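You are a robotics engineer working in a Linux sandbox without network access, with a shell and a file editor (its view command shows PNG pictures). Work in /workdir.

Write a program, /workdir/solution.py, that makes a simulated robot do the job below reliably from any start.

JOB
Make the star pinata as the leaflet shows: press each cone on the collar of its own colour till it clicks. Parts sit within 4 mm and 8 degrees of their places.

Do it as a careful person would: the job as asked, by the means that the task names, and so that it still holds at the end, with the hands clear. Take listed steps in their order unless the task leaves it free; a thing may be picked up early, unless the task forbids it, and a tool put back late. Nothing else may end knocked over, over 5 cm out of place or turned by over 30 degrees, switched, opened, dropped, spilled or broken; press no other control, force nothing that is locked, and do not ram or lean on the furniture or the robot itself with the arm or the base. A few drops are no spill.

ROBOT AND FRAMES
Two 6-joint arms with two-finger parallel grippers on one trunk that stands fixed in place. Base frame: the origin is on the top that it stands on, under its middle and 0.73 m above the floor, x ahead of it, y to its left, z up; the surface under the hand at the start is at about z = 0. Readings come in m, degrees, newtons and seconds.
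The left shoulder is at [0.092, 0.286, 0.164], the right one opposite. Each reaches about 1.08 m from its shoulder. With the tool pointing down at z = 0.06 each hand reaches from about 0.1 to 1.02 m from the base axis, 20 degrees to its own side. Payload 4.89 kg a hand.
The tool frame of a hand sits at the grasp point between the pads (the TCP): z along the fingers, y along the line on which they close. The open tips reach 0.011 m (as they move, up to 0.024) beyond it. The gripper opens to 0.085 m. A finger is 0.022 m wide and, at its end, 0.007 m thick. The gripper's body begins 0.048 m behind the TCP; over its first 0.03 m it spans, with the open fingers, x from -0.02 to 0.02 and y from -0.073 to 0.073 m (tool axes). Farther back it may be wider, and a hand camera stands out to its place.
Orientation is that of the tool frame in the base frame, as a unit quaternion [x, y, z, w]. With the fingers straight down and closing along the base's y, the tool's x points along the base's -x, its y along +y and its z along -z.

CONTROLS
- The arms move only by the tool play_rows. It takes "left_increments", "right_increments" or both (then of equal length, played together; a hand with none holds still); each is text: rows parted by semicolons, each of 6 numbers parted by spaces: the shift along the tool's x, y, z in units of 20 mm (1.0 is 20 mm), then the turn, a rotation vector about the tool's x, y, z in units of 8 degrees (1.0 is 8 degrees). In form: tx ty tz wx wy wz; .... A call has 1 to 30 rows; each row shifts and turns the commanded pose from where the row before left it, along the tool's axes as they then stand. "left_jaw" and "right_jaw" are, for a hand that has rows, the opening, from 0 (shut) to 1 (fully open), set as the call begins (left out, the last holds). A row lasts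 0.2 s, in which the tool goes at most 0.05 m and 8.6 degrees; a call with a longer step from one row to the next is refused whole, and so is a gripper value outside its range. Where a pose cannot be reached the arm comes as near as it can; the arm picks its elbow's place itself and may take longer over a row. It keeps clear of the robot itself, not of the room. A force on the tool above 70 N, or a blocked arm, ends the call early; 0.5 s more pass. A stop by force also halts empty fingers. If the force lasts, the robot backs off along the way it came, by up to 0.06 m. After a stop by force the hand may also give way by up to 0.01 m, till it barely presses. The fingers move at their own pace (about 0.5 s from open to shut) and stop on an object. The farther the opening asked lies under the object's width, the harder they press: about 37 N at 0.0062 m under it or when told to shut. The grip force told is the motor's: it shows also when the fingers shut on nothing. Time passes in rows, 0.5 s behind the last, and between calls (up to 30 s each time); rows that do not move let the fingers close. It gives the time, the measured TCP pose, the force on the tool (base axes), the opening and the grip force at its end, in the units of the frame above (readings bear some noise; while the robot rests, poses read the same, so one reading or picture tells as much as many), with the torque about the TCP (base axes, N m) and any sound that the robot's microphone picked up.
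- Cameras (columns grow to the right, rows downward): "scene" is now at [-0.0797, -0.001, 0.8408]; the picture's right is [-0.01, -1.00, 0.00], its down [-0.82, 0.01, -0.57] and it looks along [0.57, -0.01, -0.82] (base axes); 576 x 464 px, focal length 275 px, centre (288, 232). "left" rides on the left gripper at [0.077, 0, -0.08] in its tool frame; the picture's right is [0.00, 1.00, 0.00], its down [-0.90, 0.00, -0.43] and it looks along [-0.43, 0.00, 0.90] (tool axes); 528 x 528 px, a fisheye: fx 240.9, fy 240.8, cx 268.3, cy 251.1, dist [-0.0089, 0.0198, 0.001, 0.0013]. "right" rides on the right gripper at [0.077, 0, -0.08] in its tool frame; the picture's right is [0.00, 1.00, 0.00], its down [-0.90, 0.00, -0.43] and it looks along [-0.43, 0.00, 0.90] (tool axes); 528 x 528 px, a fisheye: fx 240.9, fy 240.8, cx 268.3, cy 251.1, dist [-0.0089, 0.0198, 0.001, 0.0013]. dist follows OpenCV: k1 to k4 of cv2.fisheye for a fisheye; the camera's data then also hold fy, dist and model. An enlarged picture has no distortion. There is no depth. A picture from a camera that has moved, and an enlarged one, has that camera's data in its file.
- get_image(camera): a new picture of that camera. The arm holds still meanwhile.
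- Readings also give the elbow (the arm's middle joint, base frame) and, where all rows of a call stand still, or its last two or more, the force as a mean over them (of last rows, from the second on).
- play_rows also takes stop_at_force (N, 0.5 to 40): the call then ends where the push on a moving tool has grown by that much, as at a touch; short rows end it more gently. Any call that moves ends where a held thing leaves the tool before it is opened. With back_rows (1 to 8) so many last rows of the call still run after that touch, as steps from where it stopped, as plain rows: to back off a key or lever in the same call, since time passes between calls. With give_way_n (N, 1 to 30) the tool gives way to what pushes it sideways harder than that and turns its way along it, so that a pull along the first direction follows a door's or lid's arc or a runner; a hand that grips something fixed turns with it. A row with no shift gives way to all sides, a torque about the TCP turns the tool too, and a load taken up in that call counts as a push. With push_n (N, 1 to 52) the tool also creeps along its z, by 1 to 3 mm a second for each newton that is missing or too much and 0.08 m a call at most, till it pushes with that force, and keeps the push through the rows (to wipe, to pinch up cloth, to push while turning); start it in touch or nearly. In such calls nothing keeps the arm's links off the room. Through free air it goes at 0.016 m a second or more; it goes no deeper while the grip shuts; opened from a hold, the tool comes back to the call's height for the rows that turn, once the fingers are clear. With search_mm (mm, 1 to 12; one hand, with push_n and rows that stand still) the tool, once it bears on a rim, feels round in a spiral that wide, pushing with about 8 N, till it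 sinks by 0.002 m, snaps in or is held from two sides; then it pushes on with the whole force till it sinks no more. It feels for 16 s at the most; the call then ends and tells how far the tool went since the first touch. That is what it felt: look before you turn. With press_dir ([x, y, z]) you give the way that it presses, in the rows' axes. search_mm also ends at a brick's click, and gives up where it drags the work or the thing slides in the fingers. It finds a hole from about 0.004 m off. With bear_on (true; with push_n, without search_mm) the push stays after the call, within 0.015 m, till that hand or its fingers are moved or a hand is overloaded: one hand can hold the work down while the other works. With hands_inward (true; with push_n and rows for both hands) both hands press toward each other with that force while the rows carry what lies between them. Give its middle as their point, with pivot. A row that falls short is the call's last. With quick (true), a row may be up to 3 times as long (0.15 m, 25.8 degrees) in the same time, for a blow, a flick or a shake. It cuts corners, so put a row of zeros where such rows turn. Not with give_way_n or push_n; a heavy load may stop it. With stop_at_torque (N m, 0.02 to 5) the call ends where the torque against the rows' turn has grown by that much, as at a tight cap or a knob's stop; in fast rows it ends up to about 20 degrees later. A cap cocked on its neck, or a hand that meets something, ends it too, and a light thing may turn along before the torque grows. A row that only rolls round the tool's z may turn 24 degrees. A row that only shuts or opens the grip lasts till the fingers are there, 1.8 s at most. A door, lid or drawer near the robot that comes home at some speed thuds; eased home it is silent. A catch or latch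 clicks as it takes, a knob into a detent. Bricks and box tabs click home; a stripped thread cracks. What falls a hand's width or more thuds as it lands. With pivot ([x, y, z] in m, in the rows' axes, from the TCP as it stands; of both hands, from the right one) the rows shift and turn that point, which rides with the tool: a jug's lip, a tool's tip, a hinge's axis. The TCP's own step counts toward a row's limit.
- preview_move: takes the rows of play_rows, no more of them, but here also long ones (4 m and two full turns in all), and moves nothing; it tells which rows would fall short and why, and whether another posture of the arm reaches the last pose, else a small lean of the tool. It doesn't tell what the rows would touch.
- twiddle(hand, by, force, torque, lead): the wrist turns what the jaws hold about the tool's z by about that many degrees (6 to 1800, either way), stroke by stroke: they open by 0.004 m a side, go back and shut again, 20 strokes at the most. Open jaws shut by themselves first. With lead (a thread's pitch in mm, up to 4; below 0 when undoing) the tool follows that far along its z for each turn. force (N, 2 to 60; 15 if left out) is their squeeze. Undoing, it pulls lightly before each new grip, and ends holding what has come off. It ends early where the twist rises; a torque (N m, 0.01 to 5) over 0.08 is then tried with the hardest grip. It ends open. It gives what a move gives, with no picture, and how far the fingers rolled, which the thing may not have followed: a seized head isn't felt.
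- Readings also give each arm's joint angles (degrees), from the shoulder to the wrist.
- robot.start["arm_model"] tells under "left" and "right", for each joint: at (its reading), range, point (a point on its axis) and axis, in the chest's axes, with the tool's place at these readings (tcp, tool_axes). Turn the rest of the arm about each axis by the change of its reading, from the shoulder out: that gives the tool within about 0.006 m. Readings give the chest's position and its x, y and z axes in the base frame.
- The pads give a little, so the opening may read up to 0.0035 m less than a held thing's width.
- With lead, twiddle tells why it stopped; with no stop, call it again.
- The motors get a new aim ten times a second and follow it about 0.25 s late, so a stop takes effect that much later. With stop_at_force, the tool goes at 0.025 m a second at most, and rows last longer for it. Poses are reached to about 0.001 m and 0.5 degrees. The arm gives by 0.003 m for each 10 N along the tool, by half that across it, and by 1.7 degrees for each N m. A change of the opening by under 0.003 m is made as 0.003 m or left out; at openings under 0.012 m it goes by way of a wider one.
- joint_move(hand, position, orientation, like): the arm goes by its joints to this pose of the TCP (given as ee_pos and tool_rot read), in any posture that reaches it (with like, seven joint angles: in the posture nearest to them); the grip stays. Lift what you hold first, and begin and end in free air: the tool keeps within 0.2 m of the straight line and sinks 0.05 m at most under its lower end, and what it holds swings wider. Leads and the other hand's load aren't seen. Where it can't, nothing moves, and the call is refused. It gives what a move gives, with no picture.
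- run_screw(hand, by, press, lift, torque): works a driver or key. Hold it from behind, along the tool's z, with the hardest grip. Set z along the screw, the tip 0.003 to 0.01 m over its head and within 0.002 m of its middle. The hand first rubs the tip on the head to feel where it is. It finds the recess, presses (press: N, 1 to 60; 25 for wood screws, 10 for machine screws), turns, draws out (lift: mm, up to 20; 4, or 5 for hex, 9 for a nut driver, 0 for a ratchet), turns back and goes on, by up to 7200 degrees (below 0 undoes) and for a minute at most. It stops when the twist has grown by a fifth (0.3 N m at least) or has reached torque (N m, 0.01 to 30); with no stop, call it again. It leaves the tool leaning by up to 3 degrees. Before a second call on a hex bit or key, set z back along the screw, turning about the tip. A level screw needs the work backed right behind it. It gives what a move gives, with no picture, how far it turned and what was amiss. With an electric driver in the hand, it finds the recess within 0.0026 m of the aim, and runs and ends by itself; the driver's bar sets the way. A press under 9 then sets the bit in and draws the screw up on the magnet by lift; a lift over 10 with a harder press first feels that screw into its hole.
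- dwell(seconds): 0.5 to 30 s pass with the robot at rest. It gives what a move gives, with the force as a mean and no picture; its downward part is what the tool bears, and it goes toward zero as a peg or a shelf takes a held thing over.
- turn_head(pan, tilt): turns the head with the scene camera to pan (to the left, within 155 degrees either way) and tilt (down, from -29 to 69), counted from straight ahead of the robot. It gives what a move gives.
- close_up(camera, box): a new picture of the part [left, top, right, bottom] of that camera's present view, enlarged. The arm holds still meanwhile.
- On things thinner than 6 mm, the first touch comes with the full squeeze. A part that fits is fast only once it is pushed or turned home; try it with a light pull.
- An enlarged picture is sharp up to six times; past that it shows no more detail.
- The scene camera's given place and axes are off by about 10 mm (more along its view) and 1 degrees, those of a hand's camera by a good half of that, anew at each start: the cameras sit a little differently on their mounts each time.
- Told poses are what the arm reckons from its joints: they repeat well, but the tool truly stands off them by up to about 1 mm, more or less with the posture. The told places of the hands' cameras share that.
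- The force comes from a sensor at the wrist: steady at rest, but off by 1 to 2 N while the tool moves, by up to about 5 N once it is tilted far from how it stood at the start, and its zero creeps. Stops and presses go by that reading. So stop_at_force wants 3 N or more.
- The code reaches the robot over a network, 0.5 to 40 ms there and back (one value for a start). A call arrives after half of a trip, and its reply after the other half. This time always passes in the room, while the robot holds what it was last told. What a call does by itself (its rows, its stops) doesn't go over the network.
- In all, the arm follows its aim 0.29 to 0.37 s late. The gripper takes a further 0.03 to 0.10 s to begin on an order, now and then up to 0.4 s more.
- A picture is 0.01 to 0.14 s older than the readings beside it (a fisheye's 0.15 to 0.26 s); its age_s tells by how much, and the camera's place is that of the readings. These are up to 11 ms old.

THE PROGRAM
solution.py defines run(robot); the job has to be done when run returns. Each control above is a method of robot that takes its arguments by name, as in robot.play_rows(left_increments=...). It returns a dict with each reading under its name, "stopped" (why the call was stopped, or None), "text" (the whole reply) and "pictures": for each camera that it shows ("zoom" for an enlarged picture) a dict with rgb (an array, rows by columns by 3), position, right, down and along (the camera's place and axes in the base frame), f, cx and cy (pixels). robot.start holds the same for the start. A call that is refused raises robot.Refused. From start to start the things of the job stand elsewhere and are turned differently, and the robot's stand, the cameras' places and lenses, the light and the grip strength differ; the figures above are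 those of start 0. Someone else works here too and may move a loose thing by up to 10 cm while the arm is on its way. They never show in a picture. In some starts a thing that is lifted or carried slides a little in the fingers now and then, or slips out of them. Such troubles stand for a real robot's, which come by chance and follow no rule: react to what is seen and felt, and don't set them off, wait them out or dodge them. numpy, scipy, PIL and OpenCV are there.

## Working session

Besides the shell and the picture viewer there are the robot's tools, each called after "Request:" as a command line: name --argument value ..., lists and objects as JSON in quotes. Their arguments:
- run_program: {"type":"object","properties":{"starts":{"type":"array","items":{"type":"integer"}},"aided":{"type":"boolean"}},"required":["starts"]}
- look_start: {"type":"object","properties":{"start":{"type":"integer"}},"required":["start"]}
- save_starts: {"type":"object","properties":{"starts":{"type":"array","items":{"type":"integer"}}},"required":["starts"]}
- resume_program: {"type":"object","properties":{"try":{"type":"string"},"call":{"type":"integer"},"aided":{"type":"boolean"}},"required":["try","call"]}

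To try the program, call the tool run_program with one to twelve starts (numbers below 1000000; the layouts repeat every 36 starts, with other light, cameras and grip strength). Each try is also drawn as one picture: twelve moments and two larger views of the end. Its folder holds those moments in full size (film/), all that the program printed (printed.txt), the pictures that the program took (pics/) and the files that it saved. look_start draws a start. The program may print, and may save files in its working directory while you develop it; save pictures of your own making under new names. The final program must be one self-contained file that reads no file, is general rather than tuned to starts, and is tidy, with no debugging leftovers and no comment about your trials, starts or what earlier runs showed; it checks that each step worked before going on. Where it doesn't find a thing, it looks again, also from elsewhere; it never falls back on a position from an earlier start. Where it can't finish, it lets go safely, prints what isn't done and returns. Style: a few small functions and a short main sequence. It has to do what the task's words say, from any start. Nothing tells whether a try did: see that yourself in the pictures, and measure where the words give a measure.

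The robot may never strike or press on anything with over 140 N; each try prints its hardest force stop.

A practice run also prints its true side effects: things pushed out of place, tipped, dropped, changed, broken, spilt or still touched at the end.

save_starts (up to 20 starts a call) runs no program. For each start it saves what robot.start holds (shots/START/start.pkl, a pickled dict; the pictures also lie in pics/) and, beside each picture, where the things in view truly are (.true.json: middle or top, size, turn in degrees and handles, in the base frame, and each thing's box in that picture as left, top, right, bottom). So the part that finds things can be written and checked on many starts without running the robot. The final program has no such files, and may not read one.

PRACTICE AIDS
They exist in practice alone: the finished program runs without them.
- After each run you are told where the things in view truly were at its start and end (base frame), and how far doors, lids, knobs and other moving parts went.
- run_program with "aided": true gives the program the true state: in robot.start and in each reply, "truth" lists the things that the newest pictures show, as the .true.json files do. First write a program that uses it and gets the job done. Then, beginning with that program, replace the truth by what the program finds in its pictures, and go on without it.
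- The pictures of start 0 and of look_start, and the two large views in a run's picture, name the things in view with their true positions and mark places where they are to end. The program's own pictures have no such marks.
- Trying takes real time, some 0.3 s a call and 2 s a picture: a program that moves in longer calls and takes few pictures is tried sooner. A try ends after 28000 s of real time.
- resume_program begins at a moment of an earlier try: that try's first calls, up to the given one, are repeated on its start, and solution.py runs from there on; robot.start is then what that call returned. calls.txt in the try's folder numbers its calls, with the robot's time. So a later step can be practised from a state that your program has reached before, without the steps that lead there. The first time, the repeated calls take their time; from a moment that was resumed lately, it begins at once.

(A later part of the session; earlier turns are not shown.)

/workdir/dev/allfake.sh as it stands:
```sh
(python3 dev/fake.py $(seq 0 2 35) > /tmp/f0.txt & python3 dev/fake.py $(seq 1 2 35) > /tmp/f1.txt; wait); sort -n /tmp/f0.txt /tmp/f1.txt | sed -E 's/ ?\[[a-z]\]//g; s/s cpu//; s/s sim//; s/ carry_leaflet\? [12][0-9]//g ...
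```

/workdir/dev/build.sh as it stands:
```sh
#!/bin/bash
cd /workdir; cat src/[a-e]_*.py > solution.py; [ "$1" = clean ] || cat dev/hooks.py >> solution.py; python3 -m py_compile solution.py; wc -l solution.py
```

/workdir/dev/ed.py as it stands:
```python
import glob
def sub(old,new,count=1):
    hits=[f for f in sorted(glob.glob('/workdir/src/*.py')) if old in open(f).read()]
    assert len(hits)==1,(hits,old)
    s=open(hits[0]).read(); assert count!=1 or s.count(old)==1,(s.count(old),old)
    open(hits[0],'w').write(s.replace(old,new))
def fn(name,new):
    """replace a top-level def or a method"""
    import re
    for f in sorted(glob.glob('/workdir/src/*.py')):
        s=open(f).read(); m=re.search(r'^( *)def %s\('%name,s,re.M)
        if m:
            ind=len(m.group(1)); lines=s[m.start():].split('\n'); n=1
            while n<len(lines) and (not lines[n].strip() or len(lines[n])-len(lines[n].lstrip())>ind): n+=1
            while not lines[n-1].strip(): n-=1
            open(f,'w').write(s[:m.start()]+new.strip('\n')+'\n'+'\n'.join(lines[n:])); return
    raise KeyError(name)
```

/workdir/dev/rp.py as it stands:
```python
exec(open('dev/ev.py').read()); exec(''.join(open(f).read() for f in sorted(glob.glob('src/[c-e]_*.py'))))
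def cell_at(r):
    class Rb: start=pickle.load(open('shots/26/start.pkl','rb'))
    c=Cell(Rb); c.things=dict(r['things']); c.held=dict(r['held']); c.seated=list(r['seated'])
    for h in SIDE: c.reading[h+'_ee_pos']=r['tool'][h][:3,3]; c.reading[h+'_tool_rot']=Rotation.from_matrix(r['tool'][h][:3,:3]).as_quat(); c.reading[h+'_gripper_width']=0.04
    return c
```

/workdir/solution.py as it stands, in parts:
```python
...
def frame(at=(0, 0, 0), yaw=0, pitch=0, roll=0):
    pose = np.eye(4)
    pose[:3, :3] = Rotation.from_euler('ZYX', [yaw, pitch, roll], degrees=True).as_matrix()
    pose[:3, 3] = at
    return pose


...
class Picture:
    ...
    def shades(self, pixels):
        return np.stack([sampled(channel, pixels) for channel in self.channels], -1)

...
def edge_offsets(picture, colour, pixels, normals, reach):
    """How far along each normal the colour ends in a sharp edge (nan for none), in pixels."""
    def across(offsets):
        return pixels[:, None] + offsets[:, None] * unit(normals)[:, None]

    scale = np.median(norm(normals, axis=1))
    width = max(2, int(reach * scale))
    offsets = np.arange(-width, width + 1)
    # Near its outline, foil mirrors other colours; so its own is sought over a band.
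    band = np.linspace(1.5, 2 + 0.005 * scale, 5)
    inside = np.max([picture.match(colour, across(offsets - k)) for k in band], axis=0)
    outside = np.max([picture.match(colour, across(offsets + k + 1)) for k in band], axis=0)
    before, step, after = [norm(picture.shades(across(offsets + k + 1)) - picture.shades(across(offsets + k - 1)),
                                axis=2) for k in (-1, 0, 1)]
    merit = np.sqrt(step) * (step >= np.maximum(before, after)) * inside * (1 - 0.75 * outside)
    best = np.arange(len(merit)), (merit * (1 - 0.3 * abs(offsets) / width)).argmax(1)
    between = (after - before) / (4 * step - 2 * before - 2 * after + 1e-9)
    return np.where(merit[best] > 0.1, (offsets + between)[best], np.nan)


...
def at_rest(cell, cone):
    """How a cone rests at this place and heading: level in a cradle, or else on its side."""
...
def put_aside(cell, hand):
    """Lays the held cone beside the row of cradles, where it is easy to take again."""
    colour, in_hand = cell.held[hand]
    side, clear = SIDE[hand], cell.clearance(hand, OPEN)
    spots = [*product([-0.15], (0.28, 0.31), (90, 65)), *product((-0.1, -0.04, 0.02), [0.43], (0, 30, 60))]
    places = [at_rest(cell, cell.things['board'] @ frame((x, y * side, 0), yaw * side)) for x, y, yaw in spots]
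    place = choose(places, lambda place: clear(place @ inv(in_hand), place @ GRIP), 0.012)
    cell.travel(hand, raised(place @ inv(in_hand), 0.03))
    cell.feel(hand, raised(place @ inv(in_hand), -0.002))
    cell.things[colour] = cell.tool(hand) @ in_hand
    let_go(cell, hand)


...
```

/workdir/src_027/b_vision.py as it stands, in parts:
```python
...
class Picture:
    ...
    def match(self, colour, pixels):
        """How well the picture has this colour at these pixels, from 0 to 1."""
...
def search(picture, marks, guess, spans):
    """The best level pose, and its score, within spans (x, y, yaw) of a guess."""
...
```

Request:
run_program --starts '[47,49,63]' --aided true

```text
start 47: the program ran to its end; ended at 895 s after 467 calls; force stops 0; side effects: none; picture: runs/029_start47/film.png
truly, at the start (base frame, m): pinata ball middle [0.522, 0.011, 0.068], turned -111.0 degrees; red cone middle [0.565, -0.341, 0.037], turned 90.0 degrees; yellow cone middle [0.655, 0.245, 0.037], turned 90.0 degrees; blue cone middle [0.475, 0.245, 0.037], turned 90.0 degrees; orange cone middle [0.565, 0.245, 0.037], turned 90.0 degrees; green cone middle [0.655, -0.341, 0.037], turned 90.0 degrees; purple cone middle [0.475, -0.341, 0.037], turned 90.0 degrees; pink cone middle [0.37, 0.309, 0.023], turned 153.0 degrees; pinata board middle [0.535, -0.048, 0.019], turned 90.0 degrees
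truly, at the end (base frame, m): pinata ball middle [0.609, -0.045, 0.068], turned 29.0 degrees; red cone middle [0.735, 0.026, 0.067], turned 119.0 degrees; yellow cone middle [0.611, 0.099, 0.067], turned -1.0 degrees; blue cone middle [0.486, 0.029, 0.067], turned 59.0 degrees; orange cone middle [0.484, -0.115, 0.067], turned -61.0 degrees; green cone middle [0.607, -0.188, 0.067], turned -1.0 degrees; purple cone middle [0.733, -0.118, 0.067], turned 59.0 degrees; pink cone middle [0.609, -0.045, 0.196], turned 121.0 degrees; pinata board middle [0.535, -0.048, 0.019], turned 90.0 degrees; coconut bar middle [0.56, -0.741, 0.009], turned 5.0 degrees
Trouble: forced drop
Trouble: forced drop
The star is complete.

start 49: the program ran to its end; ended at 1177 s after 634 calls; force stops 0; side effects: none; picture: runs/029_start49/film.png
truly, at the start (base frame, m): pinata ball middle [0.429, -0.042, 0.068], turned -9.0 degrees; red cone middle [0.515, -0.291, 0.037], turned 90.0 degrees; yellow cone middle [0.605, 0.295, 0.037], turned 90.0 degrees; blue cone middle [0.425, 0.295, 0.037], turned 90.0 degrees; orange cone middle [0.515, 0.295, 0.037], turned 90.0 degrees; green cone middle [0.605, -0.291, 0.037], turned 90.0 degrees; purple cone middle [0.425, -0.291, 0.037], turned 90.0 degrees; pink cone middle [0.324, 0.139, 0.024], turned 31.0 degrees; pinata board middle [0.485, 0.002, 0.019], turned 90.0 degrees
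truly, at the end (base frame, m): pinata ball middle [0.558, 0.002, 0.068], turned 29.0 degrees; red cone middle [0.684, 0.071, 0.067], turned -61.0 degrees; yellow cone middle [0.561, 0.146, 0.067], turned 179.0 degrees; blue cone middle [0.435, 0.077, 0.067], turned 59.0 degrees; orange cone middle [0.432, -0.067, 0.067], turned -61.0 degrees; green cone middle [0.554, -0.141, 0.067], turned 179.0 degrees; purple cone middle [0.681, -0.072, 0.067], turned 59.0 degrees; pink cone middle [0.558, 0.002, 0.196], turned 141.0 degrees; pinata board middle [0.485, 0.002, 0.019], turned 90.0 degrees
truly, parts that move: pink gift box right inner wall turns from 90 (shut) to 0 (open) degrees: 0 at the start, 0 to 0 on the way, 0 at the end; pink gift box right wall top turns from 90 (shut) to 0 (open) degrees: 0 at the start, 0 to 0 on the way, 0 at the end; pink gift box right outer wall turns from 90 (shut) to 0 (open) degrees: -0 at the start, -0 to -0 on the way, -0 at the end; pink gift box right back ear turns from 90 (shut) to 0 (open) degrees: 0 at the start, 0 to 0 on the way, 0 at the end; pink gift box right front ear turns from 90 (shut) to 0 (open) degrees: -0 at the start, -0 to -0 on the way, -0 at the end
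Trouble: forced drop
Trouble: the left hand did not get there (stopped in row 19 (left hand): the held thing left the tool; the commanded pose is now the measured one)
Trouble: forced drop
Trouble: forced drop
Trouble: forced drop
The star is complete.

start 63: the program ran to its end; ended at 1175 s after 606 calls; force stops 0; side effects: none; picture: runs/029_start63/film.png
truly, at the start (base frame, m): pinata ball middle [0.464, 0.056, 0.068], turned 131.0 degrees; red cone middle [0.565, -0.241, 0.037], turned 90.0 degrees; yellow cone middle [0.655, 0.345, 0.037], turned 90.0 degrees; blue cone middle [0.475, 0.345, 0.037], turned 90.0 degrees; orange cone middle [0.565, 0.345, 0.037], turned 90.0 degrees; green cone middle [0.655, -0.241, 0.037], turned 90.0 degrees; purple cone middle [0.475, -0.241, 0.037], turned 90.0 degrees; pink cone middle [0.357, 0.244, 0.023], turned 28.0 degrees; pinata board middle [0.535, 0.052, 0.019], turned 90.0 degrees
truly, at the end (base frame, m): pinata ball middle [0.609, 0.052, 0.068], turned 30.0 degrees; red cone middle [0.734, 0.124, 0.067], turned 120.0 degrees; yellow cone middle [0.609, 0.196, 0.067], turned 180.0 degrees; blue cone middle [0.485, 0.124, 0.067], turned -120.0 degrees; orange cone middle [0.485, -0.02, 0.067], turned 120.0 degrees; green cone middle [0.609, -0.092, 0.067], turned 0.0 degrees; purple cone middle [0.734, -0.02, 0.067], turned 60.0 degrees; pink cone middle [0.609, 0.052, 0.196], turned 137.0 degrees; pinata board middle [0.535, 0.052, 0.019], turned 90.0 degrees; coconut bar middle [0.56, -0.641, 0.009], turned 5.0 degrees; milk fudge middle [0.42, -0.651, 0.009], turned -4.0 degrees; pink gift box right inner wall middle [0.53, -0.718, 0.001], turned to 0.0 degrees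 (shut 90.0, open 0.0); pinata leaflet middle [0.19, 0.079, 0.133], turned 86.0 degrees
truly, parts that move: pink gift box right inner wall turns from 90 (shut) to 0 (open) degrees: 0 at the start, 0 to 0 on the way, 0 at the end
Trouble: forced drop
Trouble: forced drop
Trouble: forced drop
Trouble: forced drop
The star is complete.
```

```bash
cd /workdir && for r in 028_start49 029_start49 028_start63; do echo == $r; grep -B9 "held thing left the tool {" runs/$r/debug.txt | cut -c1-150; done; grep -A14 'FORCED DROP perch' runs/029_start63/debug.txt | cut -c1-140 | head -70
```

```text
== 028_start49
  344   squeeze 46.0>46.8@2 42.8>46.8@10 46.8>47.2@0 41.8>46.8@14 45.8>46.8@2 40.8>46.8@15
  344   width 0.0468 14.6 off (-0.5,-0.4,0.2) F [-0.5 -1.4  1. ]
  356   spot p39 look_at ball [0.82] (563,5,68) 29 err(0.6,0.7,0.1) yaw 0.3
  356 grasp right #182
  370   squeeze 46.0>46.0@0 42.8>46.0@7 46.5>46.0@6 41.5>45.6@11 45.5>46.0@2 40.5>46.0@14
  370   width 0.046 14.5 off (0.2,-0.3,1.2) F [2.2 0.8 1.6]
  370 pick_up left yellow #190
  374   spot p40 look_at yellow [0.88] (608,286,37) 92 err(1.1,1.7,0.7) tilt 89.5/90
  374 grasp left #192
  380    #196 stopped in row 4 (left hand): the held thing left the tool {}
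--
  779   fit p70 measure_held ball 0.95 moved (-1.5,-0.5,0.1) (-0.0,0.0,-0.1) err(0.2,-3.5,-2.3) yaw 0.6
  781 FORCED DROP before green
  782   TROUBLE in fit_cone forced drop
  796 fit_cone green #435
  796 pick_up right green #436
  801   spot p72 look_at green [0.85] (565,-175,28) -93 err(0.8,1.5,0.2) tilt 101.4/99
  801 grasp right #438
  816   squeeze 37.0>40.4@8 40.9>40.4@8 35.9>40.4@10 39.9>40.8@2 34.9>40.0@13 38.9>40.4@3 33.9>40.0@15
  816   width 0.04 15.2 off (-0.5,-0.2,-0.2) F [ 1.5 -0.4  0.1]
  816    #448 stopped in row 9 (right hand): the held thing left the tool {}
== 029_start49
  161   spot p22 look_around blue [0.51] None
  165   spot p23 look_around blue [1.0] (563,138,29) 91 err(1.3,-10.7,-12.4) tilt 98.1/111
  169 pick_up left blue #84
  173   spot p24 look_at blue [0.56] (563,160,29) 87 err(1.2,11.1,-13.1) tilt 99.5/111
  175   spot p25 look_at blue [0.69] (563,154,29) 91 err(1.2,4.9,-12.9) tilt 102.1/111
  175 grasp left #88
  195   squeeze 37.0>36.8@0 33.8>34.1@0 30.6>34.1@8 34.6>35.2@0 29.6>34.1@10 33.6>34.1@1 28.6>34.1@13 32.6>34.5@2 27.6>34.5@18
  195   width 0.0345 17.7 off (0.1,0.2,-0.5) F [ 0.  -1.8  0.7]
  198 put_aside left #100
  198    #101 stopped in row 19 (left hand): the held thing left the tool {}
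== 028_start63
  830   fit p70 measure_held green 0.98 moved (0.3,-0.4,1.0) (-0.0,-0.2,0.2) err(0.2,-0.6,-1.2) tilt 90.1/90
  830   fit p70 measure_held ball 0.86 moved (-0.4,-2.0,0.1) (-0.0,0.0,-0.1) err(0.7,-2.4,-1.0) yaw 0.2
  834 FORCED DROP perch green
  836   TROUBLE in fit_cone forced drop
  851 fit_cone green #440
  851 pick_up right green #441
  857   spot p72 look_at green [0.61] (607,-93,29) -91 err(-2.3,-7.4,-32.5) tilt 99.2/96
  859   spot p73 look_at green [0.46] (608,-96,30) -91 err(-1.0,-10.7,-31.0) tilt 97.7/96
  859 grasp right #445
  874    #454 stopped in row 4 (right hand): the held thing left the tool {}
  877    #456 stopped in row 4 (right hand): the held thing left the tool {}
  406 FORCED DROP perch orange
  408   TROUBLE in fit_cone forced drop
  423 fit_cone orange #209
  423   fit p35 on_collar ball 0.75 moved (2.8,-1.4,0.7) (0.4,0.1,-0.2) err(-1.0,-1.0,0.2) yaw 0.2
  423   fit p35 on_collar orange 0.61 moved (8.7,8.7,-0.0) (-0.0,0.1,9.6) err(-9.1,1.7,6.1) tilt 96.5/102
  423 pick_up left orange #211
  429   spot p37 look_at orange [0.54] (604,199,29) 92 err(-2.6,8.3,-26.6) tilt 95.6/102
  431   spot p38 look_at orange [0.54] (608,201,30) 94 err(1.2,10.5,-25.4) tilt 92.8/102
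  431 grasp left #215
  448   squeeze 37.0>36.7@0 33.8>33.8@0 30.6>31.3@0 27.4>28.1@2 24.2>28.4@10 28.2>28.4@1 23.2>28.4@15
  448   width 0.0284 14.7 off (0.1,-0.1,0.8) F [-1.5 -0.9  4.4]
  451 put_aside left #225
  456    #227 stopped in row 9 (left hand): the force on the tool changed by as much as was asked {}
  465 hold_ball right orange #230
  469   spot p39 look_at ball [0.77] (610,51,67) -89 err(-0.3,-1.3,-0.6) yaw 0.0
--
  706 FORCED DROP perch purple
  708   TROUBLE in fit_cone forced drop
  723 fit_cone purple #371
  723   fit p58 on_collar ball 0.78 moved (-1.5,1.3,-0.0) (-0.1,-0.3,-0.4) err(-0.2,-1.7,-1.0) yaw -0.6
  723   fit p58 on_collar purple 0.36 moved (-24.7,-2.7,0.0) (-0.0,-0.0,-9.5) err(-6.7,29.8,22.6) tilt 96.0/112
  723   spot p59 look_for purple [0.56] None
  723   spot p60 look_for purple [] None
  723 pick_up right purple #375
  731   spot p62 look_at purple [0.74] (612,-96,29) -89 err(0.3,-7.8,-15.3) tilt 103.7/112
  731 grasp right #377
  746   squeeze 37.0>37.1@0 33.8>34.6@0 30.6>32.8@4 27.4>32.8@13 31.4>32.8@2 26.4>32.8@15
  746   width 0.0328 15.4 off (-0.2,0.3,-0.1) F [-1.3  0.1  0.6]
  749 put_aside right #386
  764 hold_ball left purple #391
  767   spot p63 look_at ball [0.78] (610,52,67) -31 err(0.2,-0.9,-1.1) yaw -0.6
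--
  911 FORCED DROP perch green
  913   TROUBLE in fit_cone forced drop
  927 fit_cone green #478
  927   fit p74 on_collar ball 0.71 moved (0.2,1.5,-0.3) (-0.2,-0.2,-0.2) err(-0.4,-1.2,-1.3) yaw -0.2
  927   fit p74 on_collar green 0.23 moved (-11.9,-3.3,-0.0) (-0.0,-0.0,-4.7) err(-3.8,23.3,24.2) tilt 93.0/111
  927 pick_up right green #480
  933   spot p76 look_at green [0.8] (608,-100,29) -90 err(-0.9,-4.3,-13.4) tilt 104.4/111
  933 grasp right #482
  950   squeeze 37.0>36.7@0 33.8>35.3@2 30.6>34.9@10 34.6>35.3@0 29.6>35.3@14 33.6>35.3@2 28.6>35.3@14
  950   width 0.0353 14.1 off (0.3,0.1,-0.8) F [-1.6  0.   0.3]
  953 put_aside right #492
  968 hold_ball left green #497
  972   spot p77 look_at ball [0.73] (609,51,67) 30 err(0.0,-0.3,-1.2) yaw -0.4
  972 grasp left #499
  986   squeeze 46.0>46.1@0 42.8>44.6@4 39.6>44.6@14 43.6>44.6@3 38.6>44.6@15
--
 1086 FORCED DROP perch pink
 1088   TROUBLE in fit_cone forced drop
 1098 fit_cone pink #565
 1098   fit p87 on_collar ball 0.72 moved (-0.6,-0.5,-1.6) (-0.1,0.0,0.0) err(0.6,-0.9,-2.0) yaw -0.5
 1098   fit p87 on_collar pink 0.96 moved (1.1,0.1,-0.0) (-0.0,-0.2,0.2) err(0.3,-0.6,-0.9) tilt 0.4/0
 1098 take_from_collar right pink #566
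 1106 grasp right #568
 1116   squeeze 37.0>37.1@0 33.8>36.4@3 30.6>36.0@16
 1116   width 0.036 15.8 off (1.0,-0.1,0.8) F [-1.7  0.4  3.5]
 1118 line_up right #574
 1120   fit p88 measure_held pink 0.95 moved (-0.6,-0.5,-0.3) (-0.0,1.3,-1.5) err(-0.1,0.4,0.5) tilt 1.8/1
 1120   fit p89 line_up ball 0.47 moved (1.7,4.3,-0.2) (-0.1,-0.1,-0.8) err(-0.1,3.7,-2.1) yaw -1.2
 1122   fit p90 measure_held pink 1.00 moved (-0.2,0.1,-0.1) (-0.0,-0.1,0.0) err(-0.4,0.0,0.8) tilt 0.4/2
 1122   fit p91 line_up ball 0.45 moved (0.2,0.7,-0.1) (-0.2,0.0,-0.2) err(-0.2,4.4,-2.3) yaw -1.5
 1124 push_home right #581
```

```bash
cd /workdir && rm -rf src_029 && cp -r src src_029 && dev/build.sh clean && (python3 -m pyflakes solution.py 2>&1 | head; awk 'length>110{print FILENAME":"NR": "length}' solution.py); python3 - <<'E'
import ast,re
s=open('/workdir/solution.py').read(); t=ast.parse(s)
names=[]
for n in ast.walk(t):
    if isinstance(n,(ast.FunctionDef,ast.ClassDef)): names.append(n.name)
for n in t.body:
    if isinstance(n,ast.Assign):
        for x in ast.walk(n.targets[0]):
            if isinstance(x,ast.Name): names.append(x.id)
    if isinstance(n,(ast.Import,ast.ImportFrom)): names+=[a.asname or a.name for a in n.names]
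print([n for n in set(names) if len(re.findall(r'\b%s\b'%n,s))<2])
print([ (n.name,n.end_lineno-n.lineno) for n in ast.walk(t) if isinstance(n,ast.FunctionDef) and n.end_lineno-n.lineno>22])
E
sh dev/allfake.sh 2>&1 | tail -40 | cut -c1-170
```

```text
1115 solution.py
python3.13: No module named pyflakes
solution.py:298: 114
solution.py:877: 111
['run']
[('calibrate', 24), ('carry_leaflet', 23), ('pick_up', 23), ('turn_ball', 23)]
0 6 478 L189>215 end 21,34 min 11 line_up|1 8 506 L227>220 end 20,117 min 12 line_up|2 8 498 L221>220 end 32,117 min 12 line_up|3 7 509 L170>215 end 49,28 min 11 line_up|
```

```bash
cd /workdir && sed -n '298,299p;877p' solution.py; python3 - <<'E'
import sys; sys.path.insert(0,'/workdir/dev')
from ed import *
sub("""    before, step, after = [norm(picture.shades(across(offsets + k + 1)) - picture.shades(across(offsets + k - 1)),
                                axis=2) for k in (-1, 0, 1)]
""","""    shades = picture.shades(across(np.arange(-width - 2, width + 3)))
    steps = norm(shades[:, 2:] - shades[:, :-2], axis=2)
    before, step, after = steps[:, :-2], steps[:, 1:-1], steps[:, 2:]
""")
sub("""    places = [at_rest(cell, cell.things['board'] @ frame((x, y * side, 0), yaw * side)) for x, y, yaw in spots]
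""","""    places = [at_rest(cell, cell.things['board'] @ frame((x, y * side, 0), yaw * side))
              for x, y, yaw in spots]
""")
E
dev/build.sh clean; sh dev/allfake.sh 2>&1 | tr '|' '\n' | cut -c1-100 | paste - - | column -t -s$'\t'; python3 dev/respot.py 029_start47 2>&1 | tail -5
```

```text
    before, step, after = [norm(picture.shades(across(offsets + k + 1)) - picture.shades(across(offsets + k - 1)),
                                axis=2) for k in (-1, 0, 1)]
    places = [at_rest(cell, cell.things['board'] @ frame((x, y * side, 0), yaw * side)) for x, y, yaw in spots]
1117 solution.py
029_start47 28 look_at yellow [  0.4   9.5 -23.1] [0.7]
('look_at', 'ball0') 8 mean [-0.16  0.36 -0.23  0.84  0.84] sd [0.27 0.47 0.22] minshare 0.78 maxwrong 0.87
('look_at', 'cradled') 6 mean [ 0.07 -0.1   0.16  0.87  0.31] sd [1.   0.36 0.34] minshare 0.81 maxwrong 0.32
('look_at', 'stray') 5 mean [-0.9   4.82 -7.97  0.77  0.3 ] sd [ 1.53  4.1  12.32] minshare 0.63 maxwrong 0.37
('look_at', 'ball1') 4 mean [-0.37 -0.23 -1.3   0.76  0.76] sd [0.22 0.25 0.29] minshare 0.73 maxwrong 0.79bash: column: command not found
```

```bash
cd /workdir && sh dev/allfake.sh 2>&1 | tr '|' '\n' | cut -c1-100 | paste - - ; tail -c 1500 solution.py
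```

```text
0 7 478 L189>215 end 21,34 min 11 line_up	1 8 506 L227>220 end 20,117 min 12 line_up
2 8 498 L221>220 end 32,117 min 12 line_up	3 8 509 L170>215 end 49,28 min 11 line_up
4 6 442 L218>220 end 28,28 min 13 line_up	5 7 474 L213>220 end 28,28 min 13 line_up
6 8 494 L209>220 end 28,110 min 12 line_up	7 8 469 L192>215 end 24,24 min 10 rest
8 9 496 L205>220 pick_up:l 5/12 end 28,48 min 12 pick_up	9 8 491 L204>215 end 35,62 min 11 line_up
10 7 445 end 27,26 min 0 line_up	11 8 504 L192>215 end 25,24 min 11 line_up
12 8 503 place_for_leaflet? 6 L182>200 end 26,29 min 5 line_up	13 6 434 place_for_leaflet? -0 pick_up? 1 end 33,33 min -6 line_up
14 9 494 L180>215 end 27,31 min 11 line_up	15 8 510 L179>215 end 28,28 min 11 line_up
16 8 506 place_for_leaflet? 6 L185>200 end 20,25 min 5 line_up	17 9 516 L173>215 pick_up:l 6/6 end 29,30 min 10 rest
18 8 505 L176>220 end 32,33 min 12 line_up	19 8 498 L208>215 end 22,81 min 11 line_up
20 6 422 end 31,40 min 11 pick_up	21 7 467 place_for_leaflet? -1 L185>180 end 28,42 min -1 line_up
22 6 427 end 20,21 min 0 squeeze	23 6 416 end 31,29 min 4 squeeze
24 7 476 L207>220 end 28,28 min 12 line_up	25 7 498 place_for_leaflet? 6 L181>200 end 38,20 min 5 line_up
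26 6 440 end 28,22 min 7 pick_up	27 8 470 L196>220 carry_leaflet:l 5/16 rest:l 1/45 end 22,79 min 8 rest
28 6 440 place_for_leaflet? -3 end 33,33 min -6 line_up	29 7 468 L216>220 end 33,99 min -9 rest
30 8 497 L187>220 end 28,26 min 13 line_up	31 7 478 place_for_leaflet? 5 L209>200 end 28,28 min 5 line_up
32 8 511 place_for_leaflet? 6 L192>200 end 125,25 min 5 line_up	33 7 454 end 43,22 min 22 rest
34 7 477 L180>215 end 25,20 min 11 line_up	35 7 444 end 21,37 min 12 grasp
free_hands(cell)
    survey(cell)
    calibrate(cell)
    look_for(cell, ['board', 'leaflet'])


def free_hands(cell):
    """Has both hands lay down or let go of what they hold, and takes them out of the way."""
    for hand in SIDE:
        if hand in cell.held and cell.grip_force(hand) > 5:
            put_aside(cell, hand)
        elif hand in cell.held or cell.tool(hand)[2, 3] < 0.2 or cell.opening(hand) < 0.06:
            let_go(cell, hand)
    for hand in SIDE:
        rest(cell, hand)


def attempt(cell, step, *arguments):
    """Tries a step several times. Tells whether it worked."""
    for again in range(6):
        try:
            if again:
                free_hands(cell)
            step(cell, *arguments)
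            return True
        except (Trouble, cell.robot.Refused) as trouble:
            print('Trouble:', trouble)
    return False


def run(robot):
    cell = Cell(robot)
    if attempt(cell, get_ready):
        home = cell.things['leaflet']
        attempt(cell, place_leaflet, place_for_leaflet(cell), 0.008)
        for colour in ORDER:
            if not attempt(cell, fit_cone, colour):
                break
        attempt(cell, free_hands)
        if not attempt(cell, place_leaflet, home, 0.025):
            print('Not done: the leaflet is not back in its place.')
    attempt(cell, free_hands)
    missing = [colour for colour in ORDER if colour not in cell.seated]
    print('Not done: ' + ', '.join(missing) if missing else 'The star is complete.')
```

Request:
run_program --starts '[1000,1001,1002,1003,1004,1005,1006,1007,1008,1009,1010,1011]' --aided false

```text
start 1000: the program ran to its end; ended at 725 s after 403 calls; force stops 0; side effects: none; picture: runs/030_start1000/film.png
truly, at the start (base frame, m): pinata ball middle [0.466, 0.041, 0.068], turned 36.0 degrees; red cone middle [0.515, -0.291, 0.037], turned 90.0 degrees; yellow cone middle [0.605, 0.295, 0.037], turned 90.0 degrees; blue cone middle [0.425, 0.295, 0.037], turned 90.0 degrees; orange cone middle [0.515, 0.295, 0.037], turned 90.0 degrees; green cone middle [0.605, -0.291, 0.037], turned 90.0 degrees; purple cone middle [0.425, -0.291, 0.037], turned 90.0 degrees; pink cone middle [0.314, 0.155, 0.03], turned -150.0 degrees; pinata board middle [0.485, 0.002, 0.019], turned 90.0 degrees
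truly, at the end (base frame, m): pinata ball middle [0.559, 0.003, 0.068], turned 30.0 degrees; red cone middle [0.684, 0.075, 0.067], turned 120.0 degrees; yellow cone middle [0.56, 0.147, 0.067], turned 180.0 degrees; blue cone middle [0.435, 0.076, 0.067], turned 60.0 degrees; orange cone middle [0.434, -0.068, 0.067], turned -60.0 degrees; green cone middle [0.559, -0.14, 0.067], turned 0.0 degrees; purple cone middle [0.683, -0.069, 0.067], turned 60.0 degrees; pink cone middle [0.559, 0.003, 0.196], turned 134.0 degrees; pinata board middle [0.485, 0.002, 0.019], turned 90.0 degrees
Trouble: the left hand did not get there (stopped in row 13 (left hand): the held thing left the tool; the commanded pose is now the measured one)
The star is complete.

start 1001: the program ran to its end; ended at 664 s after 361 calls; force stops 0; side effects: none; picture: runs/030_start1001/film.png
truly, at the start (base frame, m): pinata ball middle [0.526, 0.022, 0.068], turned -168.0 degrees; red cone middle [0.565, -0.191, 0.037], turned 90.0 degrees; yellow cone middle [0.655, 0.396, 0.037], turned 90.0 degrees; blue cone middle [0.475, 0.396, 0.037], turned 90.0 degrees; orange cone middle [0.565, 0.396, 0.037], turned 90.0 degrees; green cone middle [0.655, -0.191, 0.037], turned 90.0 degrees; purple cone middle [0.475, -0.191, 0.037], turned 90.0 degrees; pink cone middle [0.365, 0.355, 0.024], turned -4.0 degrees; pinata board middle [0.535, 0.102, 0.019], turned 90.0 degrees; pinata leaflet middle [0.21, 0.102, 0.133], turned 90.0 degrees
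truly, at the end (base frame, m): pinata ball middle [0.61, 0.103, 0.068], turned 30.0 degrees; red cone middle [0.735, 0.174, 0.067], turned 120.0 degrees; yellow cone middle [0.611, 0.247, 0.067], turned 180.0 degrees; blue cone middle [0.486, 0.176, 0.067], turned -120.0 degrees; orange cone middle [0.485, 0.032, 0.067], turned -60.0 degrees; green cone middle [0.609, -0.041, 0.067], turned 0.0 degrees; purple cone middle [0.734, 0.03, 0.067], turned 60.0 degrees; pink cone middle [0.61, 0.103, 0.196], turned 144.0 degrees; coconut bar middle [0.56, -0.591, 0.009], turned 5.0 degrees; milk fudge middle [0.42, -0.601, 0.009], turned -4.0 degrees; pinata board middle [0.535, 0.102, 0.019], turned 90.0 degrees; pink gift box right inner wall middle [0.53, -0.668, 0.001], turned to 0.0 degrees (shut 90.0, open 0.0); pink gift box right wall top middle [0.53, -0.695, 0.001], turned to 0.0 degrees (shut 90.0, open 0.0); pink gift box right outer wall middle [0.53, -0.724, 0.001], turned to -0.0 degrees (shut 90.0, open 0.0); pink gift box right front ear middle [0.608, -0.729, 0.001], turned to -0.0 degrees (shut 90.0, open 0.0); pink gift box right back ear middle [0.452, -0.729, 0.001], turned to 0.0 degrees (shut 90.0, open 0.0)
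truly, parts that move: pink gift box right inner wall turns from 90 (shut) to 0 (open) degrees: 0 at the start, 0 to 0 on the way, 0 at the end; pink gift box right wall top turns from 90 (shut) to 0 (open) degrees: 0 at the start, 0 to 0 on the way, 0 at the end; pink gift box right outer wall turns from 90 (shut) to 0 (open) degrees: -0 at the start, -0 to -0 on the way, -0 at the end; pink gift box right front ear turns from 90 (shut) to 0 (open) degrees: -0 at the start, -0 to -0 on the way, -0 at the end; pink gift box right back ear turns from 90 (shut) to 0 (open) degrees: 0 at the start, 0 to 0 on the way, 0 at the end
The star is complete.

start 1002: the program ran to its end; ended at 750 s after 403 calls; force stops 0; side effects: none; picture: runs/030_start1002/film.png
truly, at the start (base frame, m): pinata ball middle [0.636, -0.054, 0.068], turned 25.0 degrees; red cone middle [0.565, -0.291, 0.037], turned 90.0 degrees; yellow cone middle [0.655, 0.295, 0.037], turned 90.0 degrees; blue cone middle [0.475, 0.295, 0.037], turned 90.0 degrees; orange cone middle [0.565, 0.295, 0.037], turned 90.0 degrees; green cone middle [0.655, -0.291, 0.037], turned 90.0 degrees; purple cone middle [0.475, -0.291, 0.037], turned 90.0 degrees; pink cone middle [0.651, 0.155, 0.027], turned -40.0 degrees; pinata board middle [0.535, 0.002, 0.019], turned 90.0 degrees
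truly, at the end (base frame, m): pinata ball middle [0.61, 0.0, 0.068], turned 29.0 degrees; red cone middle [0.735, 0.07, 0.067], turned -61.0 degrees; yellow cone middle [0.612, 0.144, 0.067], turned -1.0 degrees; blue cone middle [0.486, 0.074, 0.067], turned -121.0 degrees; orange cone middle [0.484, -0.07, 0.067], turned 119.0 degrees; green cone middle [0.607, -0.144, 0.067], turned 179.0 degrees; purple cone middle [0.733, -0.074, 0.067], turned -121.0 degrees; pink cone middle [0.61, 0.0, 0.196], turned 134.0 degrees; pinata board middle [0.535, 0.002, 0.019], turned 90.0 degrees; coconut bar middle [0.56, -0.691, 0.009], turned 5.0 degrees; milk fudge middle [0.42, -0.701, 0.009], turned -4.0 degrees
The star is complete.

start 1003: the program ran to its end; ended at 829 s after 451 calls; force stops 0; side effects: none; picture: runs/030_start1003/film.png
truly, at the start (base frame, m): pinata ball middle [0.562, 0.106, 0.068], turned -58.0 degrees; red cone middle [0.565, -0.241, 0.037], turned 90.0 degrees; yellow cone middle [0.655, 0.345, 0.037], turned 90.0 degrees; blue cone middle [0.475, 0.345, 0.037], turned 90.0 degrees; orange cone middle [0.565, 0.345, 0.037], turned 90.0 degrees; green cone middle [0.655, -0.241, 0.037], turned 90.0 degrees; purple cone middle [0.475, -0.241, 0.037], turned 90.0 degrees; pink cone middle [0.351, 0.164, 0.022], turned 78.0 degrees; pinata board middle [0.535, 0.052, 0.019], turned 90.0 degrees; pinata leaflet middle [0.203, 0.021, 0.133], turned 88.0 degrees
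truly, at the end (base frame, m): pinata ball middle [0.608, 0.054, 0.068], turned 29.0 degrees; red cone middle [0.734, 0.124, 0.067], turned 119.0 degrees; yellow cone middle [0.611, 0.198, 0.067], turned -1.0 degrees; blue cone middle [0.485, 0.129, 0.067], turned -119.0 degrees; orange cone middle [0.482, -0.015, 0.067], turned 119.0 degrees; green cone middle [0.605, -0.089, 0.067], turned 179.0 degrees; purple cone middle [0.731, -0.02, 0.067], turned -121.0 degrees; pink cone middle [0.608, 0.054, 0.196], turned 179.0 degrees; coconut bar middle [0.56, -0.641, 0.009], turned 5.0 degrees; milk fudge middle [0.42, -0.651, 0.009], turned -4.0 degrees; pinata board middle [0.535, 0.052, 0.019], turned 90.0 degrees; pink gift box right inner wall middle [0.53, -0.718, 0.001], turned to 0.0 degrees (shut 90.0, open 0.0)
truly, parts that move: pink gift box right inner wall turns from 90 (shut) to 0 (open) degrees: 0 at the start, 0 to 0 on the way, 0 at the end
The star is complete.

start 1004: the program ran to its end; ended at 880 s after 460 calls; force stops 0; side effects: none; picture: runs/030_start1004/film.png
truly, at the start (base frame, m): pinata ball middle [0.446, -0.045, 0.068], turned 44.0 degrees; red cone middle [0.515, -0.291, 0.037], turned 90.0 degrees; yellow cone middle [0.605, 0.295, 0.037], turned 90.0 degrees; blue cone middle [0.425, 0.295, 0.037], turned 90.0 degrees; orange cone middle [0.515, 0.295, 0.037], turned 90.0 degrees; green cone middle [0.605, -0.291, 0.037], turned 90.0 degrees; purple cone middle [0.425, -0.291, 0.037], turned 90.0 degrees; pink cone middle [0.586, 0.122, 0.027], turned -167.0 degrees; pinata board middle [0.485, 0.002, 0.019], turned 90.0 degrees
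truly, at the end (base frame, m): pinata ball middle [0.559, 0.003, 0.068], turned 30.0 degrees; red cone middle [0.683, 0.075, 0.067], turned 120.0 degrees; yellow cone middle [0.559, 0.147, 0.067], turned 180.0 degrees; blue cone middle [0.434, 0.075, 0.067], turned -120.0 degrees; orange cone middle [0.434, -0.068, 0.067], turned -60.0 degrees; green cone middle [0.559, -0.141, 0.067], turned 180.0 degrees; purple cone middle [0.683, -0.069, 0.067], turned 60.0 degrees; pink cone middle [0.559, 0.003, 0.196], turned 147.0 degrees; pinata board middle [0.485, 0.002, 0.019], turned 90.0 degrees; pinata leaflet middle [0.185, -0.13, 0.133], turned 92.0 degrees
Trouble: the right hand did not get there (stopped in row 9 (right hand): the held thing left the tool; the commanded pose is now the measured one)
The star is complete.

start 1005: the program ran to its end; ended at 734 s after 395 calls; force stops 0; side effects: none; picture: runs/030_start1005/film.png
truly, at the start (base frame, m): pinata ball middle [0.582, 0.142, 0.068], turned -79.0 degrees; red cone middle [0.565, -0.241, 0.037], turned 90.0 degrees; yellow cone middle [0.655, 0.346, 0.037], turned 90.0 degrees; blue cone middle [0.475, 0.346, 0.037], turned 90.0 degrees; orange cone middle [0.565, 0.346, 0.037], turned 90.0 degrees; green cone middle [0.655, -0.241, 0.037], turned 90.0 degrees; purple cone middle [0.475, -0.241, 0.037], turned 90.0 degrees; pink cone middle [0.363, 0.267, 0.023], turned 167.0 degrees; pinata board middle [0.535, 0.052, 0.019], turned 90.0 degrees; pinata leaflet middle [0.217, -0.014, 0.133], turned 85.0 degrees
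truly, at the end (base frame, m): pinata ball middle [0.61, 0.055, 0.068], turned 29.0 degrees; red cone middle [0.735, 0.125, 0.067], turned 119.0 degrees; yellow cone middle [0.612, 0.198, 0.067], turned -1.0 degrees; blue cone middle [0.486, 0.128, 0.067], turned -58.0 degrees; orange cone middle [0.485, -0.016, 0.067], turned 119.0 degrees; green cone middle [0.609, -0.089, 0.067], turned 180.0 degrees; purple cone middle [0.734, -0.018, 0.067], turned -120.0 degrees; pink cone middle [0.61, 0.055, 0.196], turned 149.0 degrees; coconut bar middle [0.56, -0.641, 0.009], turned 5.0 degrees; milk fudge middle [0.42, -0.651, 0.009], turned -4.0 degrees; pinata board middle [0.535, 0.052, 0.019], turned 90.0 degrees; pink gift box right inner wall middle [0.53, -0.718, 0.001], turned to 0.0 degrees (shut 90.0, open 0.0)
truly, parts that move: pink gift box right inner wall turns from 90 (shut) to 0 (open) degrees: 0 at the start, 0 to 0 on the way, 0 at the end
The star is complete.

start 1006: the program ran to its end; ended at 737 s after 387 calls; force stops 0; side effects: none; picture: runs/030_start1006/film.png
truly, at the start (base frame, m): pinata ball middle [0.626, 0.005, 0.068], turned -110.0 degrees; red cone middle [0.565, -0.341, 0.037], turned 90.0 degrees; yellow cone middle [0.655, 0.245, 0.037], turned 90.0 degrees; blue cone middle [0.475, 0.245, 0.037], turned 90.0 degrees; orange cone middle [0.565, 0.245, 0.037], turned 90.0 degrees; green cone middle [0.655, -0.341, 0.037], turned 90.0 degrees; purple cone middle [0.475, -0.341, 0.037], turned 90.0 degrees; pink cone middle [0.384, 0.228, 0.027], turned -79.0 degrees; pinata board middle [0.535, -0.048, 0.019], turned 90.0 degrees
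truly, at the end (base frame, m): pinata ball middle [0.611, -0.043, 0.068], turned 30.0 degrees; red cone middle [0.735, 0.028, 0.067], turned 120.0 degrees; yellow cone middle [0.611, 0.1, 0.067], turned 180.0 degrees; blue cone middle [0.486, 0.029, 0.067], turned -120.0 degrees; orange cone middle [0.486, -0.115, 0.067], turned -60.0 degrees; green cone middle [0.611, -0.187, 0.067], turned 0.0 degrees; purple cone middle [0.735, -0.115, 0.067], turned 60.0 degrees; pink cone middle [0.611, -0.043, 0.196], turned 155.0 degrees; pinata board middle [0.535, -0.048, 0.019], turned 90.0 degrees
The star is complete.

start 1007: the program ran to its end; ended at 710 s after 367 calls; force stops 0; side effects: none; picture: runs/030_start1007/film.png
truly, at the start (base frame, m): pinata ball middle [0.607, -0.081, 0.068], turned -143.0 degrees; red cone middle [0.565, -0.341, 0.037], turned 90.0 degrees; yellow cone middle [0.655, 0.245, 0.037], turned 90.0 degrees; blue cone middle [0.475, 0.245, 0.037], turned 5.0 degrees; orange cone middle [0.565, 0.245, 0.037], turned 90.0 degrees; green cone middle [0.655, -0.341, 0.037], turned 90.0 degrees; purple cone middle [0.475, -0.341, 0.037], turned 90.0 degrees; pink cone middle [0.468, 0.124, 0.028], turned 16.0 degrees; pinata board middle [0.535, -0.048, 0.019], turned 90.0 degrees
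truly, at the end (base frame, m): pinata ball middle [0.611, -0.046, 0.068], turned 29.0 degrees; red cone middle [0.737, 0.023, 0.067], turned 119.0 degrees; yellow cone middle [0.614, 0.098, 0.067], turned 179.0 degrees; blue cone middle [0.488, 0.029, 0.067], turned -121.0 degrees; orange cone middle [0.485, -0.115, 0.067], turned -61.0 degrees; green cone middle [0.608, -0.19, 0.067], turned -1.0 degrees; purple cone middle [0.734, -0.121, 0.067], turned 59.0 degrees; pink cone middle [0.611, -0.046, 0.196], turned 170.0 degrees; pinata board middle [0.535, -0.048, 0.019], turned 90.0 degrees; coconut bar middle [0.56, -0.741, 0.009], turned 5.0 degrees
The star is complete.

start 1008: the program ran to its end; ended at 714 s after 381 calls; force stops 0; side effects: none; picture: runs/030_start1008/film.png
truly, at the start (base frame, m): pinata ball middle [0.431, 0.049, 0.068], turned 40.0 degrees; red cone middle [0.565, -0.341, 0.037], turned 90.0 degrees; yellow cone middle [0.655, 0.246, 0.037], turned 90.0 degrees; blue cone middle [0.475, 0.246, 0.037], turned 90.0 degrees; orange cone middle [0.565, 0.246, 0.037], turned 90.0 degrees; green cone middle [0.655, -0.341, 0.037], turned 90.0 degrees; purple cone middle [0.475, -0.341, 0.037], turned 90.0 degrees; pink cone middle [0.381, 0.27, 0.025], turned -8.0 degrees; pinata board middle [0.535, -0.048, 0.019], turned 90.0 degrees
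truly, at the end (base frame, m): pinata ball middle [0.608, -0.043, 0.068], turned 28.0 degrees; red cone middle [0.734, 0.025, 0.067], turned -61.0 degrees; yellow cone middle [0.612, 0.1, 0.067], turned 179.0 degrees; blue cone middle [0.485, 0.032, 0.067], turned -121.0 degrees; orange cone middle [0.482, -0.112, 0.067], turned -61.0 degrees; green cone middle [0.604, -0.187, 0.067], turned 178.0 degrees; purple cone middle [0.731, -0.119, 0.067], turned -122.0 degrees; pink cone middle [0.608, -0.043, 0.196], turned 149.0 degrees; pinata board middle [0.535, -0.048, 0.019], turned 90.0 degrees
The star is complete.

start 1009: the program ran to its end; ended at 794 s after 422 calls; force stops 0; side effects: none; picture: runs/030_start1009/film.png
truly, at the start (base frame, m): pinata ball middle [0.46, 0.116, 0.068], turned 77.0 degrees; red cone middle [0.565, -0.241, 0.037], turned 90.0 degrees; yellow cone middle [0.655, 0.345, 0.037], turned 90.0 degrees; blue cone middle [0.475, 0.345, 0.037], turned 90.0 degrees; orange cone middle [0.565, 0.345, 0.037], turned 90.0 degrees; green cone middle [0.655, -0.241, 0.037], turned 90.0 degrees; purple cone middle [0.475, -0.241, 0.037], turned 90.0 degrees; pink cone middle [0.7, 0.202, 0.023], turned -18.0 degrees; pinata board middle [0.535, 0.052, 0.019], turned 90.0 degrees; pinata leaflet middle [0.221, 0.118, 0.133], turned 94.0 degrees
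truly, at the end (base frame, m): pinata ball middle [0.607, 0.055, 0.068], turned 29.0 degrees; red cone middle [0.733, 0.125, 0.067], turned 119.0 degrees; yellow cone middle [0.609, 0.199, 0.067], turned 179.0 degrees; blue cone middle [0.483, 0.129, 0.067], turned 58.0 degrees; orange cone middle [0.481, -0.015, 0.067], turned -61.0 degrees; green cone middle [0.605, -0.089, 0.067], turned 179.0 degrees; purple cone middle [0.73, -0.019, 0.067], turned 59.0 degrees; pink cone middle [0.607, 0.055, 0.196], turned 171.0 degrees; coconut bar middle [0.56, -0.641, 0.009], turned 5.0 degrees; pinata board middle [0.535, 0.052, 0.019], turned 90.0 degrees; milk fudge middle [0.42, -0.651, 0.009], turned -4.0 degrees; pinata leaflet middle [0.223, 0.103, 0.133], turned 93.0 degrees; pink gift box right inner wall middle [0.53, -0.718, 0.001], turned to 0.0 degrees (shut 90.0, open 0.0)
truly, parts that move: pink gift box right inner wall turns from 90 (shut) to 0 (open) degrees: 0 at the start, 0 to 0 on the way, 0 at the end
Trouble: the right hand has no grip
Trouble: the right hand did not get there (stopped in row 9 (right hand): the held thing left the tool; the commanded pose is now the measured one)
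The star is complete.

start 1010: the program ran to its end; ended at 858 s after 435 calls; force stops 0; side effects: none; picture: runs/030_start1010/film.png
truly, at the start (base frame, m): pinata ball middle [0.461, 0.046, 0.068], turned -90.0 degrees; red cone middle [0.565, -0.241, 0.037], turned 90.0 degrees; yellow cone middle [0.655, 0.345, 0.037], turned 90.0 degrees; blue cone middle [0.475, 0.345, 0.037], turned 90.0 degrees; orange cone middle [0.565, 0.345, 0.037], turned 90.0 degrees; green cone middle [0.655, -0.241, 0.037], turned 90.0 degrees; purple cone middle [0.475, -0.241, 0.037], turned 90.0 degrees; pink cone middle [0.569, 0.21, 0.027], turned -173.0 degrees; pinata board middle [0.535, 0.052, 0.019], turned 90.0 degrees; pinata leaflet middle [0.215, 0.119, 0.133], turned 93.0 degrees
truly, at the end (base frame, m): pinata ball middle [0.61, 0.052, 0.068], turned 30.0 degrees; red cone middle [0.735, 0.123, 0.067], turned -60.0 degrees; yellow cone middle [0.61, 0.196, 0.067], turned 0.0 degrees; blue cone middle [0.486, 0.124, 0.067], turned 60.0 degrees; orange cone middle [0.485, -0.02, 0.067], turned 120.0 degrees; green cone middle [0.609, -0.092, 0.067], turned 180.0 degrees; purple cone middle [0.734, -0.021, 0.067], turned -120.0 degrees; pink cone middle [0.61, 0.052, 0.196], turned 171.0 degrees; pinata board middle [0.535, 0.052, 0.019], turned 90.0 degrees; coconut bar middle [0.56, -0.641, 0.009], turned 5.0 degrees; milk fudge middle [0.42, -0.651, 0.009], turned -4.0 degrees; pinata leaflet middle [0.214, 0.113, 0.133], turned 93.0 degrees; pink gift box right inner wall middle [0.53, -0.718, 0.001], turned to 0.0 degrees (shut 90.0, open 0.0)
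truly, parts that move: pink gift box right inner wall turns from 90 (shut) to 0 (open) degrees: 0 at the start, 0 to 0 on the way, 0 at the end
Trouble: the left hand did not get there (stopped in row 8 (left hand): the held thing left the tool; the commanded pose is now the measured one)
The star is complete.

start 1011: the program ran to its end; ended at 775 s after 416 calls; force stops 0; side effects: none; picture: runs/030_start1011/film.png
truly, at the start (base frame, m): pinata ball middle [0.619, 0.018, 0.068], turned 152.0 degrees; red cone middle [0.565, -0.341, 0.037], turned 90.0 degrees; yellow cone middle [0.655, 0.245, 0.037], turned 90.0 degrees; blue cone middle [0.475, 0.245, 0.037], turned 90.0 degrees; orange cone middle [0.565, 0.245, 0.037], turned 90.0 degrees; green cone middle [0.655, -0.341, 0.037], turned 90.0 degrees; purple cone middle [0.475, -0.341, 0.037], turned 90.0 degrees; pink cone middle [0.418, 0.101, 0.027], turned -156.0 degrees; pinata board middle [0.535, -0.048, 0.019], turned 90.0 degrees
truly, at the end (base frame, m): pinata ball middle [0.612, -0.047, 0.068], turned 29.0 degrees; red cone middle [0.737, 0.024, 0.067], turned 119.0 degrees; yellow cone middle [0.613, 0.097, 0.067], turned 179.0 degrees; blue cone middle [0.488, 0.026, 0.067], turned -121.0 degrees; orange cone middle [0.487, -0.117, 0.067], turned -61.0 degrees; green cone middle [0.61, -0.191, 0.067], turned -1.0 degrees; purple cone middle [0.736, -0.12, 0.067], turned 59.0 degrees; pink cone middle [0.612, -0.047, 0.196], turned 179.0 degrees; pinata board middle [0.535, -0.048, 0.019], turned 90.0 degrees; pinata leaflet middle [0.164, -0.058, 0.133], turned 92.0 degrees
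The star is complete.
```

```bash
cd /workdir; cat runs/030_start1004/printed.txt | head -5; for f in runs/02[0-9]_*/debug.txt; do python3 - "$f" <<'E'
import sys,re
L=open(sys.argv[1]).read().split('\n'); w=ph=None
for i,l in enumerate(L):
    m=re.search(r'width ([\d.]+) ([\d.]+)',l)
    if m: w=(m.group(1),m.group(2),l[:5].strip())
    m=re.match(r' *\d+ (pick_up|line_up|put_aside|push_home|turn_ball|hold_ball|carry_leaflet)',l)
    if m: ph=m.group(1)
    if 'held thing left the tool {' in l and any('TROUBLE' in x for x in L[i+1:i+3]): print(sys.argv[1][5:-10],ph,w,re.search(r'row \d+',l).group(0),l[:5].strip(),'thud' if 'thud' in l else '')
E
done; for s in 1000 1004 1009 1010; do grep -n -i "left the tool\|stopped" runs/030_start$s/calls.txt | head -3; done
```

```text
Trouble: the right hand did not get there (stopped in row 9 (right hand): the held thing left the tool; the commanded pose is now the measured one)
The star is complete.
024_start13 carry_leaflet ('0.0027', '23.7', '173') row 7 175 
024_start14 line_up ('0.0337', '22.1', '180') row 6 182 thud
024_start14 pick_up ('0.0357', '19.3', '376') row 9 376 
024_start38 pick_up ('0.0356', '17.1', '197') row 7 197 
024_start53 pick_up ('0.0331', '19.6', '416') row 8 416 
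027_start17 line_up ('0.0365', '19.1', '177') row 6 179 thud
027_start17 line_up ('0.0377', '15.2', '759') row 9 761 thud
027_start17 put_aside ('0.0408', '16.1', '790') row 14 793 thud
027_start37 line_up ('0.0381', '15.4', '725') row 17 728 thud
027_start57 pick_up ('0.0393', '17.0', '240') row 9 240 
027_start66 line_up ('0.0383', '17.3', '720') row 6 722 thud
027_start66 line_up ('0.0389', '16.4', '743') row 16 746 thud
028_start49 pick_up ('0.04', '15.2', '816') row 9 816 
029_start49 put_aside ('0.0345', '17.7', '195') row 19 198 
```

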